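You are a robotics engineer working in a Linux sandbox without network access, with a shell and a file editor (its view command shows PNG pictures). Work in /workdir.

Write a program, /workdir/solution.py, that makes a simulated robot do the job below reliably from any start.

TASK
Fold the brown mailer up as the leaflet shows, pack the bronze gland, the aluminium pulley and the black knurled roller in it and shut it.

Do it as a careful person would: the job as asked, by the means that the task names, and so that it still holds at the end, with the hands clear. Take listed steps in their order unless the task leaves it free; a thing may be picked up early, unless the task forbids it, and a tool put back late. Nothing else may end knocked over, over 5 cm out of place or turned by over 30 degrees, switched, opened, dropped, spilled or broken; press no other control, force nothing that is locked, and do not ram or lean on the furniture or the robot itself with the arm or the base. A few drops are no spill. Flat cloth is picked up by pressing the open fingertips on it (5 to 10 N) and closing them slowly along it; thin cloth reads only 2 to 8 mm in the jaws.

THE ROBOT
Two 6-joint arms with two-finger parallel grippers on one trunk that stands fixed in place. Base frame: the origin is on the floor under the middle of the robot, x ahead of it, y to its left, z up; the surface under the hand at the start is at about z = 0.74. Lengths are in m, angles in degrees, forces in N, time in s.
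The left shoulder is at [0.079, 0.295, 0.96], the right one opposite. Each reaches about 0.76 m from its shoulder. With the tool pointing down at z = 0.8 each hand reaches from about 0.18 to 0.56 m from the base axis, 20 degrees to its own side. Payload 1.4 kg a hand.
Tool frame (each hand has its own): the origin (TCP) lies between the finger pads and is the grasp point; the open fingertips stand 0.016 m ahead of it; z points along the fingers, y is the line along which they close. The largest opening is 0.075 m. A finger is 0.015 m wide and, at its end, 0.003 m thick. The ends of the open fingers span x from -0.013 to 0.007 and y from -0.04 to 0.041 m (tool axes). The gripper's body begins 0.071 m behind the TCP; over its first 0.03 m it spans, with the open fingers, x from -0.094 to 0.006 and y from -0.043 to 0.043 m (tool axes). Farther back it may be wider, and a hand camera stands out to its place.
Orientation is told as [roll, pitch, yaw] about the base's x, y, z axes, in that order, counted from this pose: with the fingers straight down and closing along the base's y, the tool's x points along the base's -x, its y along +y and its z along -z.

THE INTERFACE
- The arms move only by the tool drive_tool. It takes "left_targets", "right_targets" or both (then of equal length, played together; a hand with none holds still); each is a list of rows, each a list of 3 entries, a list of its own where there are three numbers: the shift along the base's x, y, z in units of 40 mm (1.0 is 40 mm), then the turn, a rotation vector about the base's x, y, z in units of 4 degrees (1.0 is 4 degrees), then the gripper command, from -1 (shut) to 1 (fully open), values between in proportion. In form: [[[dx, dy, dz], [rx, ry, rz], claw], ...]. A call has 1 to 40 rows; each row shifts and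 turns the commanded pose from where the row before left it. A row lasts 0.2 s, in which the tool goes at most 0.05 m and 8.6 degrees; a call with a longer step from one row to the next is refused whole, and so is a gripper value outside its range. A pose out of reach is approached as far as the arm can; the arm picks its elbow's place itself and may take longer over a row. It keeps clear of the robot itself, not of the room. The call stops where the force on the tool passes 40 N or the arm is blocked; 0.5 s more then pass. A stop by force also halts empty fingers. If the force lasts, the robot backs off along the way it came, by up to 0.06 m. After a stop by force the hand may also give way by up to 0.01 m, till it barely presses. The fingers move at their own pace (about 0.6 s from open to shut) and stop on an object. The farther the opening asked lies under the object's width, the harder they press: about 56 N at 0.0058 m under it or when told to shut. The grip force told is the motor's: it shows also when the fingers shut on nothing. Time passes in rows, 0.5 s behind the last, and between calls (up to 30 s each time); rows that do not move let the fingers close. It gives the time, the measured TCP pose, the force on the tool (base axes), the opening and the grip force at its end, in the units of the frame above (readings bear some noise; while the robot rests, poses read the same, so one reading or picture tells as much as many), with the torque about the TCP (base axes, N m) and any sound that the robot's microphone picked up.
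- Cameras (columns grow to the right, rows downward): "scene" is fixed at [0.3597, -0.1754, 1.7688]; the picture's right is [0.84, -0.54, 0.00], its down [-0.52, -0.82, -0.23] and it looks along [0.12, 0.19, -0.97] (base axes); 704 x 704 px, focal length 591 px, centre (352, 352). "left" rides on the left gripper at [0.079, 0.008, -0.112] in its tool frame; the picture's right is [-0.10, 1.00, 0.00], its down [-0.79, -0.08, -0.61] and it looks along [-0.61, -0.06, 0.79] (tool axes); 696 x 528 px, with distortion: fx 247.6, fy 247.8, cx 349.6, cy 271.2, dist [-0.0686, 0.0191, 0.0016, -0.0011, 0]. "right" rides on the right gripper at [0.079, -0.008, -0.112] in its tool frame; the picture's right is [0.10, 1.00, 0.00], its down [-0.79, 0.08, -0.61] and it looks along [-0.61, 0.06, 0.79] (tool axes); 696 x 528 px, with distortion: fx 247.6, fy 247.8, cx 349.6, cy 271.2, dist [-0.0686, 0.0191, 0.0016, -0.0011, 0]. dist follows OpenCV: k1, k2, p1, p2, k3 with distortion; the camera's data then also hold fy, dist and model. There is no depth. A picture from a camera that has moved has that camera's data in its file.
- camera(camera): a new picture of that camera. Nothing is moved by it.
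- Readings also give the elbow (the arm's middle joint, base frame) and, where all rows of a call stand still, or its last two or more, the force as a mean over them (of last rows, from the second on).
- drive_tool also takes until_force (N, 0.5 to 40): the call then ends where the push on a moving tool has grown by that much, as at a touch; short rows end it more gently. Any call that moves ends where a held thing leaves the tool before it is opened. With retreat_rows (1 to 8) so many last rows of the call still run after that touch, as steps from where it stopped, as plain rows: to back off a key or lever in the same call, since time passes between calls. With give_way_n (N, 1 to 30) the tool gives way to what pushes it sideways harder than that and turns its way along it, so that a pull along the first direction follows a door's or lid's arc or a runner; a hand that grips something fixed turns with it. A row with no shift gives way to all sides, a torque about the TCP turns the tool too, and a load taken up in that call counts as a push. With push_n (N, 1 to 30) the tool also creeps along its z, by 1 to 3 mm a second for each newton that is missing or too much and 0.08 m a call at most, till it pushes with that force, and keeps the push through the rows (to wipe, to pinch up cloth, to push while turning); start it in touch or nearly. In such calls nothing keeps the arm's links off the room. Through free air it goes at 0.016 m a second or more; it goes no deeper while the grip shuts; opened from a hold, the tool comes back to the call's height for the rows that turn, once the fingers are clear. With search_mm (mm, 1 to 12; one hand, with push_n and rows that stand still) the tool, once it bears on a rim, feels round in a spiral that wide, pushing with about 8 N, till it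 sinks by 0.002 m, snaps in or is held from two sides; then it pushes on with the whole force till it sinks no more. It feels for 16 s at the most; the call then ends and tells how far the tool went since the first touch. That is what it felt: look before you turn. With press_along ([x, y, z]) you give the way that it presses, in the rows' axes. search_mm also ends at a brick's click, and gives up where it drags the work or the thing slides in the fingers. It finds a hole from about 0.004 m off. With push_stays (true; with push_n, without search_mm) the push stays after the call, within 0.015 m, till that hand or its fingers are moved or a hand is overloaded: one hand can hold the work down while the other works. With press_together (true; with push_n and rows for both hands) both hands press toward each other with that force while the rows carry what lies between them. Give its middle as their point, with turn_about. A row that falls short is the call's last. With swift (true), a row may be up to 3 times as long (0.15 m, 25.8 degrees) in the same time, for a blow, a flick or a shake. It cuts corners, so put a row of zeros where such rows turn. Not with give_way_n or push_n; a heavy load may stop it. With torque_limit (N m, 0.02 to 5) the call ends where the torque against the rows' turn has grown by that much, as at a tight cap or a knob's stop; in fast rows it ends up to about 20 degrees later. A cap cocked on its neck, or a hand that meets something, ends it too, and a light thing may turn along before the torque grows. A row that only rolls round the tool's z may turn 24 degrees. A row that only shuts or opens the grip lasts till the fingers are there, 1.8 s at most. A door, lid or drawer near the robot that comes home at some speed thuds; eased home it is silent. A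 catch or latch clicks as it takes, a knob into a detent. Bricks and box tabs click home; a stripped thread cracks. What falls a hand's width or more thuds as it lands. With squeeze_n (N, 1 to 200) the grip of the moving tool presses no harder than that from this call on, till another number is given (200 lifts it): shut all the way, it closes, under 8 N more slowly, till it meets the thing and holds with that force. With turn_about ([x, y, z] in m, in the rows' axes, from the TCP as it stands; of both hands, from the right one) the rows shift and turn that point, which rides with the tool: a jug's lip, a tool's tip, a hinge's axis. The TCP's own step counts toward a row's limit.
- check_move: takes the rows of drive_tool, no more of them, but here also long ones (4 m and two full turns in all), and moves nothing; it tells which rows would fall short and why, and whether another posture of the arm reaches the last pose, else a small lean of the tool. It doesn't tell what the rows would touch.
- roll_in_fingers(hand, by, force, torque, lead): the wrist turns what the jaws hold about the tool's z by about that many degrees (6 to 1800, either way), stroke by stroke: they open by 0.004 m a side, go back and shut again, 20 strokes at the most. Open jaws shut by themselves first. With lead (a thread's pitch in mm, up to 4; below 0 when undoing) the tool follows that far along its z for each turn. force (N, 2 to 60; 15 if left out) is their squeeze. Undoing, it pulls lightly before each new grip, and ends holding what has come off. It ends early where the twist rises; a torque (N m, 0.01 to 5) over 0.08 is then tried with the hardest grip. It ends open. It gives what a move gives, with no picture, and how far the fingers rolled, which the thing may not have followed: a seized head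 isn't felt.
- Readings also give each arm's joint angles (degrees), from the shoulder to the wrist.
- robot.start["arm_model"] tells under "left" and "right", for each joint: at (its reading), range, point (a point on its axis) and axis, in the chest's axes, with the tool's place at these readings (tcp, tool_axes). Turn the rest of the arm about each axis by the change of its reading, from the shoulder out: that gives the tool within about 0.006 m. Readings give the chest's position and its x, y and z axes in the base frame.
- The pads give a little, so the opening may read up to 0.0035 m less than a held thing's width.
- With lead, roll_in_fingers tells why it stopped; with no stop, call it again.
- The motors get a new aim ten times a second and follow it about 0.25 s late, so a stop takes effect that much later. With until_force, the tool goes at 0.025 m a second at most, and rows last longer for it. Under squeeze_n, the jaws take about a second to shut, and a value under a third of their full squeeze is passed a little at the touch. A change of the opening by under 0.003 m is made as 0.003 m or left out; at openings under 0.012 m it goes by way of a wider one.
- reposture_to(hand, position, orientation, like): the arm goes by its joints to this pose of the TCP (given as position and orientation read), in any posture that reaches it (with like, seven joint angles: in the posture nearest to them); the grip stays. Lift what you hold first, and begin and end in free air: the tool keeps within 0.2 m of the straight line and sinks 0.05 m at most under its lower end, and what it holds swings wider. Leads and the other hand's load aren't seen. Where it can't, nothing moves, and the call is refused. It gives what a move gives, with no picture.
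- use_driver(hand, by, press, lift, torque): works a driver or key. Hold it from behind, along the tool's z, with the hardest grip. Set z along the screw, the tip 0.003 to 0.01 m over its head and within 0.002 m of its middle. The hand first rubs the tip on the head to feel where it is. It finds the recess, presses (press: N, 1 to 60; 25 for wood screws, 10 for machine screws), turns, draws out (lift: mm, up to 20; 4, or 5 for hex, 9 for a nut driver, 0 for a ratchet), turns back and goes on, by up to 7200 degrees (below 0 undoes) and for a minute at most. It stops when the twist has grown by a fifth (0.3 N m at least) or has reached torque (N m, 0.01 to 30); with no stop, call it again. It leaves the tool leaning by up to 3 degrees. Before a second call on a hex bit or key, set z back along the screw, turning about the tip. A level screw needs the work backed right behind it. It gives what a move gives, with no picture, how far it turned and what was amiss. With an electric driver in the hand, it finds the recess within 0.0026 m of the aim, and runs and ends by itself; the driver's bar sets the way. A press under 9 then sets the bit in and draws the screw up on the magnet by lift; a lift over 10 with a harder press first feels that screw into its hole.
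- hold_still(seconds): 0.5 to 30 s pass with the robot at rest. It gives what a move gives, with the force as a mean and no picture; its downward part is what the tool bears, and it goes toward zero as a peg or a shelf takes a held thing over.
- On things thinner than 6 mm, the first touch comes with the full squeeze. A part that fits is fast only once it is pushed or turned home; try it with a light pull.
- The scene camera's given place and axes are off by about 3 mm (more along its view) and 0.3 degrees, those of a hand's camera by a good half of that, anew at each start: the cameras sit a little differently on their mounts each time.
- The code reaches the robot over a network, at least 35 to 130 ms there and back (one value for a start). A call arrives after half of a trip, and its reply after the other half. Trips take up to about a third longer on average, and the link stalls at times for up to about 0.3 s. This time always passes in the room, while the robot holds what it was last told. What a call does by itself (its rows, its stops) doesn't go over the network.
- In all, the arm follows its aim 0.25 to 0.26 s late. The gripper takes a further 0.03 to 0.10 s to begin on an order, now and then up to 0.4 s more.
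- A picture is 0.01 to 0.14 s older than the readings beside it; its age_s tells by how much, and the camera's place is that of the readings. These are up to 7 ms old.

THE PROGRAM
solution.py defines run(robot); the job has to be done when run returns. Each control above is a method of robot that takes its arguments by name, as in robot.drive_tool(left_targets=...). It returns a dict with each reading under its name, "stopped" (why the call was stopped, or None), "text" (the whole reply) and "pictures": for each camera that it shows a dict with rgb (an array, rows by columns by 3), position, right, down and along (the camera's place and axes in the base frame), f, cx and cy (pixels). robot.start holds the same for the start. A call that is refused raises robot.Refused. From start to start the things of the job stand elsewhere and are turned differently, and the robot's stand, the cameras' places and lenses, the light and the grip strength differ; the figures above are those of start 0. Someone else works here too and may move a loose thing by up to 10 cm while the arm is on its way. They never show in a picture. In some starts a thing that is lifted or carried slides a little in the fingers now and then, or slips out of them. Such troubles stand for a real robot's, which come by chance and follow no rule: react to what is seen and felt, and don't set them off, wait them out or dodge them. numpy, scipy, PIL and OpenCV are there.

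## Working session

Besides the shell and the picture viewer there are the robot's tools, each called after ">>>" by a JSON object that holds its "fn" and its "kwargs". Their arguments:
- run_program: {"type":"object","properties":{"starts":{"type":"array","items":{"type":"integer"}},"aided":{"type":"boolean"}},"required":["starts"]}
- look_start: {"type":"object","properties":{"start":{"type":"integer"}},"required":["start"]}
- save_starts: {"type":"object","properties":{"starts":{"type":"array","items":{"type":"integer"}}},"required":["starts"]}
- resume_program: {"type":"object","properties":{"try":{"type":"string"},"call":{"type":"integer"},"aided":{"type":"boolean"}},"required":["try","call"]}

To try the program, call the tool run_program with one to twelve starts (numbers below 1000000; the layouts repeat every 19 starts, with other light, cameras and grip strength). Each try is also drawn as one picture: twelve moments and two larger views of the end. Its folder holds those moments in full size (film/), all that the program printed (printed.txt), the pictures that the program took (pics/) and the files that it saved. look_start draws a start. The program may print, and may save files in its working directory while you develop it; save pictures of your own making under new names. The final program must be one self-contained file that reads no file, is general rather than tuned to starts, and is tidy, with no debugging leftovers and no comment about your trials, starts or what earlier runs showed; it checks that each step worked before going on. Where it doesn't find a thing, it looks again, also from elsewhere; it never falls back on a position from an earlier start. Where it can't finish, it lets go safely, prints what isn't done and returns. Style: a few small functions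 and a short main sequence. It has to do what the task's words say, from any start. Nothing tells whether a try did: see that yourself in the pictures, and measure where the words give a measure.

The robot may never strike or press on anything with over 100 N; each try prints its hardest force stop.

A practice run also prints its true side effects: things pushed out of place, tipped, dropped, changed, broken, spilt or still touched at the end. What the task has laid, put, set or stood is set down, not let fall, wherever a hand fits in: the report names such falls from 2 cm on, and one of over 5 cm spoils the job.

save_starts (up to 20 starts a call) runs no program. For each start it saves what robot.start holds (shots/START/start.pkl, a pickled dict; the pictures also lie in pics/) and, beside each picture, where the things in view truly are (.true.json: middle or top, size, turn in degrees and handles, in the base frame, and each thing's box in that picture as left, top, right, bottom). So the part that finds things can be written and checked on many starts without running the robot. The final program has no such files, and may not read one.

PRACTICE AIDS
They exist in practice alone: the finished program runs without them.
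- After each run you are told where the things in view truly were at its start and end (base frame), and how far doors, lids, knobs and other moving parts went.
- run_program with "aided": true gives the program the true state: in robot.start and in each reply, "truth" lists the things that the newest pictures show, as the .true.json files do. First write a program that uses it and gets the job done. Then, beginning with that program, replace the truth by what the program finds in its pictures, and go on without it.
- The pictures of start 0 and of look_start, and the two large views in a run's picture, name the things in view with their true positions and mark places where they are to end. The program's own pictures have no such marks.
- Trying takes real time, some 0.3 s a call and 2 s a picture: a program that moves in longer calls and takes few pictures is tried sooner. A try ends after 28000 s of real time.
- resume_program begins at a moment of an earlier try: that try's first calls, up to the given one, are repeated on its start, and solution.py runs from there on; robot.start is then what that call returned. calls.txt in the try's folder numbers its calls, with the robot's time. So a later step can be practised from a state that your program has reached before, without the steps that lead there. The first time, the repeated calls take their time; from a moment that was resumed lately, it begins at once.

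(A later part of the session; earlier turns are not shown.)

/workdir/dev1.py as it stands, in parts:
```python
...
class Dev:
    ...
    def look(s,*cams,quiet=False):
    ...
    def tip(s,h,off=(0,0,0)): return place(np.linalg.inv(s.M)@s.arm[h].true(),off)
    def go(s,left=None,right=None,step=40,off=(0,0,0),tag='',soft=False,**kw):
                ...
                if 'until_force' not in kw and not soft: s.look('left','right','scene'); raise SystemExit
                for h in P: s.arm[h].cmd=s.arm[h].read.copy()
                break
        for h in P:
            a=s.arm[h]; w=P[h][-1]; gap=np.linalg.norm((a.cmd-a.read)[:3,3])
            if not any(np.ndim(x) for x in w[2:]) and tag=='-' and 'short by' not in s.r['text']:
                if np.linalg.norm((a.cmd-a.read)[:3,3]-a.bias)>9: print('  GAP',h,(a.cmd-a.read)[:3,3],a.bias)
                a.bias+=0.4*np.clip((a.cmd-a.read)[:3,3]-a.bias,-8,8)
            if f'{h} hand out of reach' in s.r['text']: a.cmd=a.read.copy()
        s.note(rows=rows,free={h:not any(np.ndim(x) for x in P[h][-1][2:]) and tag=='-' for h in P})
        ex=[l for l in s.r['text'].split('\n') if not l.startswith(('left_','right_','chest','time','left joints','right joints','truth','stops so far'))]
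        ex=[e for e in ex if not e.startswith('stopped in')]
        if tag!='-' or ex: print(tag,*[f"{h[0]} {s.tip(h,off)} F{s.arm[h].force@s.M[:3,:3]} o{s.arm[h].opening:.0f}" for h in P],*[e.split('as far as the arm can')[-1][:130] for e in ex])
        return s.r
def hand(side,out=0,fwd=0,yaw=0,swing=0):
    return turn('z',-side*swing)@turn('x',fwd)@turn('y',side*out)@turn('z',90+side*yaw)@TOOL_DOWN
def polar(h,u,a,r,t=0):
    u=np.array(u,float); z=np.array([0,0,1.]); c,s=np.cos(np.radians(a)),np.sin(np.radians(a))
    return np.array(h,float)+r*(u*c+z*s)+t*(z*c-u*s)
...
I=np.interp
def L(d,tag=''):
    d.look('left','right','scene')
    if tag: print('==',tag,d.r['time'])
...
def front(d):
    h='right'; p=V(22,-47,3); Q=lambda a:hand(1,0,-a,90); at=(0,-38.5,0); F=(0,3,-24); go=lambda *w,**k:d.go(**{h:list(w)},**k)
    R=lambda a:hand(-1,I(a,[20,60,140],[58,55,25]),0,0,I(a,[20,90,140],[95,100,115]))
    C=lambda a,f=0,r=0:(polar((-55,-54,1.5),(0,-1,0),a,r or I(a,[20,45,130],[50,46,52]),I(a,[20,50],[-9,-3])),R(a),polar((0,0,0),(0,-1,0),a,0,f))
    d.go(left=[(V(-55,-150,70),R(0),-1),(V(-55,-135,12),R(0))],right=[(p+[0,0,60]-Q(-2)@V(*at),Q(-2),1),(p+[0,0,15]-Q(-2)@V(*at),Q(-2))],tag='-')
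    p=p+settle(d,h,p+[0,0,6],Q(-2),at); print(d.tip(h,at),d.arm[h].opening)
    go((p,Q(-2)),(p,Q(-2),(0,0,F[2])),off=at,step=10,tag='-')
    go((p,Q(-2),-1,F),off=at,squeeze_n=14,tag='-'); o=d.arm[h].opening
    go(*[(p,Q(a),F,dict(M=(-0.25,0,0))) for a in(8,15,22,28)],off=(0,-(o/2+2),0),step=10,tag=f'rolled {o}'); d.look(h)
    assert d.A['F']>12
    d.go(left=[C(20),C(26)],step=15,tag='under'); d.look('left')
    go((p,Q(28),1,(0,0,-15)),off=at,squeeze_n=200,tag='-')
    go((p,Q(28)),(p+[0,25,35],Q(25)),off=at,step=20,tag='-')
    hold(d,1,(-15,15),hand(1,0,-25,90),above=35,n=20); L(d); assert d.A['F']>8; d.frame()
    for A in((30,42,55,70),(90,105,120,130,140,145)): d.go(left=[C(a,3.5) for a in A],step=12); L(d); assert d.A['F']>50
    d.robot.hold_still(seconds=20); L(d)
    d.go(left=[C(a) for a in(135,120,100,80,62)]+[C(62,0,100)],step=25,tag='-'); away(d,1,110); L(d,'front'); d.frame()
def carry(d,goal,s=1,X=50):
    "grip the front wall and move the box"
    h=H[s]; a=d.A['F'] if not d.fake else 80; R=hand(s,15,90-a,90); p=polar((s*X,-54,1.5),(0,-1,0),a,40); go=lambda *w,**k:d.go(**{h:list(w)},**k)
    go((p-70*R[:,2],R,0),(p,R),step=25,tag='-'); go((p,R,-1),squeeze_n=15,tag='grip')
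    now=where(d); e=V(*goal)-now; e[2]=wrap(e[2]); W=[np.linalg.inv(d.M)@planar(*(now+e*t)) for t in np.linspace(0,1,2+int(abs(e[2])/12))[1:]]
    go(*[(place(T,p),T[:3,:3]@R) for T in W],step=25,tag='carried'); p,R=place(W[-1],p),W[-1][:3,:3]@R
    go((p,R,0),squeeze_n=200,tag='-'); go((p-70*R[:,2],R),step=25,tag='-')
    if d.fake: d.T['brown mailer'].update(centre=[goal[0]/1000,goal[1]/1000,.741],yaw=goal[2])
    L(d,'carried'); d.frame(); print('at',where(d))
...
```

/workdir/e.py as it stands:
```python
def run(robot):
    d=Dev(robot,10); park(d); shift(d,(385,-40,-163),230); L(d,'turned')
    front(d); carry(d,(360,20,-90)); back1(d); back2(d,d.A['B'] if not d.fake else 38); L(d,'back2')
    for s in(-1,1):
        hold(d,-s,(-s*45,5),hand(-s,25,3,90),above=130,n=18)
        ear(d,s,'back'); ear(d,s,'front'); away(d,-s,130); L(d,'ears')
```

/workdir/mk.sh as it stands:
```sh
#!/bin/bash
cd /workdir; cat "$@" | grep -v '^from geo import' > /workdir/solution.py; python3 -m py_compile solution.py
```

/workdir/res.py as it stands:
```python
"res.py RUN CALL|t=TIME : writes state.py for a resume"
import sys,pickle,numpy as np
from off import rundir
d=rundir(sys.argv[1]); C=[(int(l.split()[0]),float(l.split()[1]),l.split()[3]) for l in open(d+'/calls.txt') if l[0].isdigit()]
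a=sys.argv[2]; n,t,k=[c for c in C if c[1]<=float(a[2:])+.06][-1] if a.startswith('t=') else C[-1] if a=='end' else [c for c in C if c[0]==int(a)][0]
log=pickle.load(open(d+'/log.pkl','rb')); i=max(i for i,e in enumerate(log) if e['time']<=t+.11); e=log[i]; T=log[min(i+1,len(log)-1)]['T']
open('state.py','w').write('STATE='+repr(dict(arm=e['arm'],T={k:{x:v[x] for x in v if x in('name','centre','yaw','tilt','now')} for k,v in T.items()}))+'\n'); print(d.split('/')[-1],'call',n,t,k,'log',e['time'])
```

```bash
cd /workdir; sed -i 's/(V(-55,-150,70),R(0),-1),(V(-55,-135,12),R(0))/(V(-55,-190,70),R(0),-1),(V(-55,-185,25),R(0))/; s/d.go(left=\[C(20),C(26)\]/d.go(left=[(V(-55,-135,10),R(0)),C(20),C(26)]/; s/def carry(d,goal,s=1,X=50)/def carry(d,goal,s=1,X=25)/; s/R=hand(s,15,90-a,90); p=polar/R=hand(s,8,90-a,90); p=polar/' dev1.py; ./mk.sh geo.py fit0.py cal.py dev1.py e.py; python3 dry.py 10
```

```text
dry ok 87 calls 191 scall 30 e.py:[3, -27, -32]  hands=6@7/8 f0--f4+
call 42 e.py:[3, -13, -14]  hands=-1@11/11 f2+-f4+
call 43 e.py:[3, -13, -14]  hands=0@1/1 f2--body
call 44 e.py:[3, -11, -14]  hands=3@7/14 cam-body
```

```bash
cd /workdir; sed -i 's/\[C(62,0,100)\],step=25/[C(62,0,90),(V(-100,-230,130),hand(-1,30,0,0,80))],step=30/' dev1.py; ./mk.sh geo.py fit0.py cal.py dev1.py e.py; python3 dry.py 10
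```

```text
dry ok 87 calls 192 s
call 30 e.py:[3, -27, -32]  hands=6@7/8 f0--f4+
```

>>> {"fn": "run_program", "kwargs": {"starts": [10], "aided": true}}

```text
start 10: the program crashed; ended at 67 s after 50 calls; force stops 0; side effects: parts mailer is still touched; picture: runs/045_start10/film.png
truly, at the start (base frame, m): brown mailer middle [0.371, 0.037, 0.741], turned -101.0 degrees; bronze gland middle [0.336, 0.265, 0.748], turned -47.0 degrees; brown mailer inside top [0.375, 0.036, 0.743], turned -101.0 degrees; aluminium pulley middle [0.535, 0.243, 0.748], turned -148.0 degrees; black knurled roller middle [0.556, -0.235, 0.748], turned 101.0 degrees; brown mailer right outer wall middle [0.346, -0.092, 0.741], turned to -0.0 degrees (shut 90.0, open 0.0); brown mailer left front ear middle [0.31, 0.17, 0.741], turned to -0.0 degrees (shut 90.0, open 0.0); brown mailer right wall top middle [0.339, -0.128, 0.741], turned to 0.0 degrees (shut 90.0, open 0.0); brown mailer left outer wall middle [0.397, 0.166, 0.741], turned to -0.0 degrees (shut 90.0, open 0.0); brown mailer left wall top middle [0.404, 0.201, 0.741], turned to 0.0 degrees (shut 90.0, open 0.0); brown mailer right front ear middle [0.265, -0.064, 0.741], turned to -0.0 degrees (shut 90.0, open 0.0); brown mailer right inner wall middle [0.333, -0.163, 0.741], turned to 0.0 degrees (shut 90.0, open 0.0); brown mailer left inner wall middle [0.41, 0.236, 0.741], turned to 0.0 degrees (shut 90.0, open 0.0); brown mailer right back ear middle [0.433, -0.096, 0.741], turned to 0.0 degrees (shut 90.0, open 0.0); brown mailer left back ear middle [0.478, 0.137, 0.741], turned to 0.0 degrees (shut 90.0, open 0.0); brown mailer front wall middle [0.286, 0.053, 0.741], turned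 to 0.0 degrees (shut 90.0, open 0.0)
truly, at the end (base frame, m): brown mailer middle [0.392, -0.046, 0.742], turned -162.0 degrees; bronze gland middle [0.351, 0.442, 0.748], turned -15.0 degrees; brown mailer inside top [0.394, -0.05, 0.743], turned -162.0 degrees; aluminium pulley middle [0.453, 0.438, 0.748], turned -122.0 degrees; black knurled roller middle [0.386, -0.437, 0.748], turned 72.0 degrees; brown mailer front wall middle [0.366, 0.036, 0.747], turned to 9.5 degrees (shut 90.0, open 0.0); brown mailer right front ear middle [0.253, -0.001, 0.747], turned to 0.1 degrees (shut 90.0, open 0.0); brown mailer right outer wall middle [0.267, -0.086, 0.742], turned to 0.1 degrees (shut 90.0, open 0.0); brown mailer left front ear middle [0.48, 0.071, 0.747], turned to 0.0 degrees (shut 90.0, open 0.0); brown mailer back wall middle [0.419, -0.129, 0.742], turned to 0.0 degrees (shut 90.0, open 0.0); brown mailer right wall top middle [0.232, -0.097, 0.742], turned to -0.0 degrees (shut 90.0, open 0.0); brown mailer left outer wall middle [0.518, -0.006, 0.742], turned to 0.1 degrees (shut 90.0, open 0.0); brown mailer right back ear middle [0.305, -0.163, 0.742], turned to 0.0 degrees (shut 90.0, open 0.0); brown mailer right inner wall middle [0.198, -0.107, 0.742], turned to -0.0 degrees (shut 90.0, open 0.0); brown mailer left wall top middle [0.552, 0.005, 0.742], turned to -0.0 degrees (shut 90.0, open 0.0); brown mailer left back ear middle [0.532, -0.091, 0.742], turned to 0.0 degrees (shut 90.0, open 0.0)
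truly, parts that move: brown mailer right outer wall turns from 90 (shut) to 0 (open) degrees: -0 at the start, -0 to 0.1 on the way, 0.1 at the end; brown mailer left front ear turns from 90 (shut) to 0 (open) degrees: -0 at the start, -0 to -0 on the way, 0 at the end; brown mailer right wall top turns from 90 (shut) to 0 (open) degrees: 0 at the start, 0 to 0 on the way, -0 at the end; brown mailer left outer wall turns from 90 (shut) to 0 (open) degrees: -0 at the start, -0 to 0.1 on the way, 0.1 at the end; brown mailer left wall top turns from 90 (shut) to 0 (open) degrees: 0 at the start, 0 to 0 on the way, -0 at the end; brown mailer right front ear turns from 90 (shut) to 0 (open) degrees: -0 at the start, -0 to 0.1 on the way, 0.1 at the end; brown mailer right inner wall turns from 90 (shut) to 0 (open) degrees: 0 at the start, 0 to 0 on the way, -0 at the end; brown mailer left inner wall turns from 90 (shut) to 0 (open) degrees: 0 at the start, 0 to 0 on the way, -0 at the end
  GAP right [ -2.   -0.8 -13. ] [-0.9  0.5 -3.1]
  GAP right [ 1.5 -3.4  3.3] [-1.6 -0.6 -5.9]
stroke [ 371.   37. -101.] [  9.5 -52.2 -42. ] (-118, -87, 0) (118, 87, 0) 264.8647804891675
slide l [415.7 129.5   4.6] F[-5.   4.1  9.8] o0 r [ 337.9 -154.9    2.7] F[ 3.5  0.4 12.2] o0
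stroke [ 383.   -7. -132.] [  2.3 -37.9 -35.7] (-118, -87, 0) (50, 255, 0) 353.6909980549317
slide l [486.9  60.9   5.3] F[-2.7  1.8  6.8] o0 r [ 388.4 -305.7    2.4] F[3.7 0.7 8.4] o0
at [ 392.  -45. -162.]
  LOOK [0. 0.] -162.0 tilt 0 
== turned 54.5
[ 22.1 -46.3   8.5] 74.7
rolled 73.1 r [ 23.7 -39.9  -2.5] F[-0.4  0.1 24.8] o57
  LOOK [0. 1.] -162.0 tilt 0 F=10
Traceback (most recent call last):
  File "solution.py", line 405, in run
    front(d); carry(d,(360,20,-90)); back1(d); back2(d,d.A['B'] if not d.fake else 38); L(d,'back2')
    ~~~~~^^^
  File "solution.py", line 378, in front
    assert d.A['F']>12
           ^^^^^^^^^^^
AssertionError
```

```bash
cd /workdir; python3 - <<'E'
s=open('/workdir/dev1.py').read()
s=s.replace("""    go(*[(p,Q(a),F,dict(M=(-0.25,0,0))) for a in(8,15,22,28)],off=(0,-(o/2+2),0),step=10,tag=f'rolled {o}'); d.look(h)""",
"""    for A in((6,12),(17,22)): go(*[(p,Q(a),-1,F,dict(M=(-0.25,0,0))) for a in A],off=(0,-(o/2+2),0),step=10,squeeze_n=14,tag=f'rolled {o}'); print(d.r['right_grip_force'])
    d.look(h)""")
s=s.replace("Q(28)","Q(22)").replace("C(20),C(26)]","C(17),C(23)]")
open('/workdir/dev1.py','w').write(s)
E
sed -i "s/d=Dev(robot,10); park(d); shift(d,(385,-40,-163),230); L(d,'turned')/d=Dev(robot,10)\n    if d.fake: d.T['brown mailer'].update(centre=[.392,-.045,.741],yaw=-162)\n    L(d); d.frame()/" e.py; python3 res.py 045 t=54.5; ./mk.sh geo.py fit0.py cal.py dev1.py state.py e.py; python3 dry.py 10
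```

```text
045_start10 call 37 54.5 drive_tool log 54.5
dry ok 61 calls 142 scall 3 e.py:[5, -29, -34]  hands=6@7/8 f0--f4+
call 8 e.py:[5, -23, -34]  hands=7@2/2 f2--f4+
```

>>> {"fn": "resume_program", "kwargs": {"try": "045_start10", "call": 37, "aided": true}}

```text
start 10: the program crashed; ended at 133 s after 56 calls; force stops 0; side effects: parts mailer front is still touched; picture: runs/046_start10/film.png
truly, at the start (base frame, m): brown mailer middle [0.371, 0.037, 0.741], turned -101.0 degrees; bronze gland middle [0.336, 0.265, 0.748], turned -47.0 degrees; brown mailer inside top [0.375, 0.036, 0.743], turned -101.0 degrees; aluminium pulley middle [0.535, 0.243, 0.748], turned -148.0 degrees; black knurled roller middle [0.556, -0.235, 0.748], turned 101.0 degrees; brown mailer right outer wall middle [0.346, -0.092, 0.741], turned to -0.0 degrees (shut 90.0, open 0.0); brown mailer left front ear middle [0.31, 0.17, 0.741], turned to -0.0 degrees (shut 90.0, open 0.0); brown mailer right wall top middle [0.339, -0.128, 0.741], turned to 0.0 degrees (shut 90.0, open 0.0); brown mailer left outer wall middle [0.397, 0.166, 0.741], turned to -0.0 degrees (shut 90.0, open 0.0); brown mailer left wall top middle [0.404, 0.201, 0.741], turned to 0.0 degrees (shut 90.0, open 0.0); brown mailer right front ear middle [0.265, -0.064, 0.741], turned to -0.0 degrees (shut 90.0, open 0.0); brown mailer right inner wall middle [0.333, -0.163, 0.741], turned to 0.0 degrees (shut 90.0, open 0.0); brown mailer left inner wall middle [0.41, 0.236, 0.741], turned to 0.0 degrees (shut 90.0, open 0.0); brown mailer right back ear middle [0.433, -0.096, 0.741], turned to 0.0 degrees (shut 90.0, open 0.0); brown mailer left back ear middle [0.478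, 0.137, 0.741], turned to 0.0 degrees (shut 90.0, open 0.0); brown mailer front wall middle [0.286, 0.053, 0.741], turned to 0.0 degrees (shut 90.0, open 0.0)
truly, at the end (base frame, m): brown mailer middle [0.49, 0.011, 0.742], turned -80.0 degrees; brown mailer inside top [0.494, 0.012, 0.743], turned -80.0 degrees; aluminium pulley middle [0.453, 0.438, 0.748], turned -122.0 degrees; black knurled roller middle [0.386, -0.437, 0.748], turned 72.0 degrees; brown mailer right front ear middle [0.433, -0.119, 0.762], turned to 0.1 degrees (shut 90.0, open 0.0); brown mailer front wall middle [0.412, -0.002, 0.763], turned to 40.3 degrees (shut 90.0, open 0.0); brown mailer left lid wing middle [0.641, 0.15, 0.742], turned to 1.2 degrees (shut 90.0, open 0.0); brown mailer left back ear middle [0.554, 0.143, 0.742], turned to 1.2 degrees (shut 90.0, open 0.0); brown mailer right outer wall middle [0.512, -0.118, 0.742], turned to 0.0 degrees (shut 90.0, open 0.0); brown mailer right wall top middle [0.518, -0.154, 0.742], turned to -0.0 degrees (shut 90.0, open 0.0); brown mailer left outer wall middle [0.468, 0.141, 0.742], turned to 0.0 degrees (shut 90.0, open 0.0); brown mailer right inner wall middle [0.524, -0.189, 0.742], turned to 0.0 degrees (shut 90.0, open 0.0); brown mailer lid middle [0.66, 0.04, 0.742], turned to 0.0 degrees (shut 90.0, open 0.0); brown mailer left wall top middle [0.462, 0.177, 0.742], turned to 0.1 degrees (shut 90.0, open 0.0); brown mailer back wall middle [0.576, 0.026, 0.742], turned to -0.0 degrees (shut 90.0, open 0.0); brown mailer left inner wall middle [0.456, 0.212, 0.742], turned to 0.0 degrees (shut 90.0, open 0.0)
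truly, parts that move: brown mailer right outer wall turns from 90 (shut) to 0 (open) degrees: -0 at the start, -0 to 0.1 on the way, 0 at the end; brown mailer left front ear turns from 90 (shut) to 0 (open) degrees: -0 at the start, -0 to -0 on the way, 0 at the end; brown mailer right wall top turns from 90 (shut) to 0 (open) degrees: 0 at the start, -0.1 to 0 on the way, -0 at the end; brown mailer left outer wall turns from 90 (shut) to 0 (open) degrees: -0 at the start, -0 to 1.7 on the way, 0 at the end; brown mailer left wall top turns from 90 (shut) to 0 (open) degrees: 0 at the start, 0 to 0.1 on the way, 0.1 at the end; brown mailer right front ear turns from 90 (shut) to 0 (open) degrees: -0 at the start, -0 to 0.1 on the way, 0.1 at the end; brown mailer right inner wall turns from 90 (shut) to 0 (open) degrees: 0 at the start, -0.1 to 0 on the way, 0 at the end; brown mailer left inner wall turns from 90 (shut) to 0 (open) degrees: 0 at the start, 0 to 0 on the way, 0 at the end
  LOOK [0. 0.] -162.0 tilt 0 
[ 21.7 -46.5   9.9] 74.7
rolled 71.5 r [ 23.7 -44.9   0.6] F[ 0.2 -2.2 25.6] o71
13.3
rolled 71.5 r [ 24.9 -44.   -0.1] F[-1.7 -2.7 26.5] o70
10.2
  LOOK [0. 0.] -162.0 tilt 0 F=24
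under l [ -53.  -103.1   11.6] F[ 0.   0.  -0.4] o0
  LOOK [0. 0.] -162.0 tilt 0 F=24
hold r [-13.   19.8  -0.1] F[ 1.3  2.5 21.8] o0
  LOOK [2. 4.] -163.0 tilt 0 F=15
 l [-54.  -81.1  35.6] F[-2.8 -3.5 -2.1] o0
  LOOK [-0.  0.] -163.0 tilt 0 F=51
 l [-48.4 -55.8  13.7] F[ 0.5 -7.6  0.6] o0
  LOOK [-0.  0.] -163.0 tilt 0 F=91
  LOOK [-1.  0.] -163.0 tilt 0 F=91
  LOOK [-1.  0.] -163.0 tilt 0 F=53
== front 110.7
- r [ 26.1 -92.8  86.6] F[ 2.5  3.7 -0.6] o38 : row 8 (row 8: joint 4 at its end (1 is at the shoulder); short by 0.008 m and 2.0 degrees)
grip r [ 27.5 -74.9  32.2] F[2.2 3.6 0.2] o22
carried r [ 88.2 -76.   34.5] F[-0.8 -1.9 -1. ] o3
- r [ 89.8 -74.2  32.7] F[ 0.3 -0.4 -0.4] o38 : row 1 (row 1: the arm would meet the robot's body; short by 0.024 m and 0.0 degrees)
  LOOK [  4. -90.] -94.0 tilt 0 F=50 lbe=1
== carried 119.9
at [362.  35. -94.]
  GAP right [19.3  4.9 -4.3] [-0.1 -0.7 -0.8]
  GAP right [17.3  4.4 -2.6] [ 3.1  1.6 -2.2]
  GAP right [15.7  3.7 -4.6] [ 6.3  2.7 -2.4]
[108.   51.1  11.5] 69.8
  SEEN extra [-22.   -9.2  -2.9] [3.  3.7 4.6] 22 47
rolled 64.3 r [109.8  30.5  -5.7] F[ 0.  -0.7 25.8] o44
  LOOK [ 15. 129.] -80.0 tilt 0 F=40 lbe=1 llw=1
Traceback (most recent call last):
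  File "solution.py", line 409, in run
    front(d); carry(d,(360,20,-90)); back1(d); back2(d,d.A['B'] if not d.fake else 38); L(d,'back2')
                                     ~~~~~^^^
  File "solution.py", line 400, in back1
    back_pinch(d,1,under)
    ~~~~~~~~~~^^^^^^^^^^^
  File "solution.py", line 317, in back_pinch
    assert d.A['B']>10
           ^^^^^^^^^^^
AssertionError
```

```bash
cd /workdir; python3 - <<'E'
s=open('/workdir/dev1.py').read()
s=s.replace("if f'{h} hand out of reach' in s.r['text']: a.cmd=a.read.copy()","if 'short by' in s.r['text'] and gap>10 and not any(np.ndim(x) for x in w[2:]): a.cmd=a.read.copy(); a.cmd[:3,3]+=a.bias; print('  RESYNC',h)")
s=s.replace("""    for A in((30,42,55,70),(90,105,120,130,140,145)): d.go(left=[C(a,3.5) for a in A],step=12); L(d); assert d.A['F']>50
""","""    sweep(d,'left',C,(35,50,65,80,95,110,125,140,147),6,9); L(d); assert d.A['F']>120
""")
s=s.replace("r or I(a,[20,45,130],[50,46,52]),I(a,[20,50],[-9,-3]))","r or I(a,[20,45,130],[51,52,54]),I(a,[20,50],[-9,-3]))")
s=s.replace("R=hand(s,8,90-a,90); p=polar((s*X,-54,1.5),(0,-1,0),a,40)","R=hand(s,8,3,90); p=polar((s*X,-54,1.5),(0,-1,0),max(a,85),42)")
s+='''
def sweep(d,h,C,angles,f,most):
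    "follow the arc C(a)=(tip,R) in steps, learning the load from the lag"
    side=np.zeros(3)
    for a in angles:
        p,R=C(a)[:2]; n=C(a+1)[0]-C(a-1)[0]; n/=np.linalg.norm(n); side-=n*(side@n)
        d.go(**{h:[(p+side,R,f*n)]},step=12,tag='-'); e=(p-d.tip(h))*(not d.fake)
        f=np.clip(f+0.2*(e@n),0.01,most); side+=np.clip(0.6*(e-n*(e@n)),-4,4); print(f'  sw{a} {e@n:.0f} {e-n*(e@n)} f{f:.1f}',end='')
    print()
'''
open('/workdir/dev1.py','w').write(s)
E
./mk.sh geo.py fit0.py cal.py dev1.py state.py e.py; python3 dry.py 10
```

```text
call 3 e.py:[5, -38, -43]  hands=6@7/8 f0--f4+
Traceback (most recent call last):
  File "/workdir/dry.py", line 49, in <module>
    with contextlib.redirect_stdout(io.StringIO()): m.run(f)
                                                    ~~~~~^^^
  File "/workdir/solution.py", line 418, in run
    front(d); carry(d,(360,20,-90)); back1(d); back2(d,d.A['B'] if not d.fake else 38); L(d,'back2')
    ~~~~~^^^
  File "/workdir/solution.py", line 384, in front
    sweep(d,'left',C,(35,50,65,80,95,110,125,140,147),6,9); L(d); assert d.A['F']>120
                                                                         ^^^^^^^^^^^^
AssertionError
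```

```bash
cd /workdir; ls; wc -l *.py
```

```text
__pycache__
cal.py
dev0.py
dev1.py
dry.py
e.py
fit0.py
geo.py
hand.py
mk.sh
mont.py
off.py
pics
rect.py
res.py
runs
shots
solution.py
start0
state.py
v
    2 cal.py
   58 dev0.py
  242 dev1.py
   50 dry.py
    8 e.py
   59 fit0.py
  110 geo.py
   96 hand.py
   16 mont.py
   21 off.py
   27 rect.py
    7 res.py
  421 solution.py
    1 state.py
 1118 total
```

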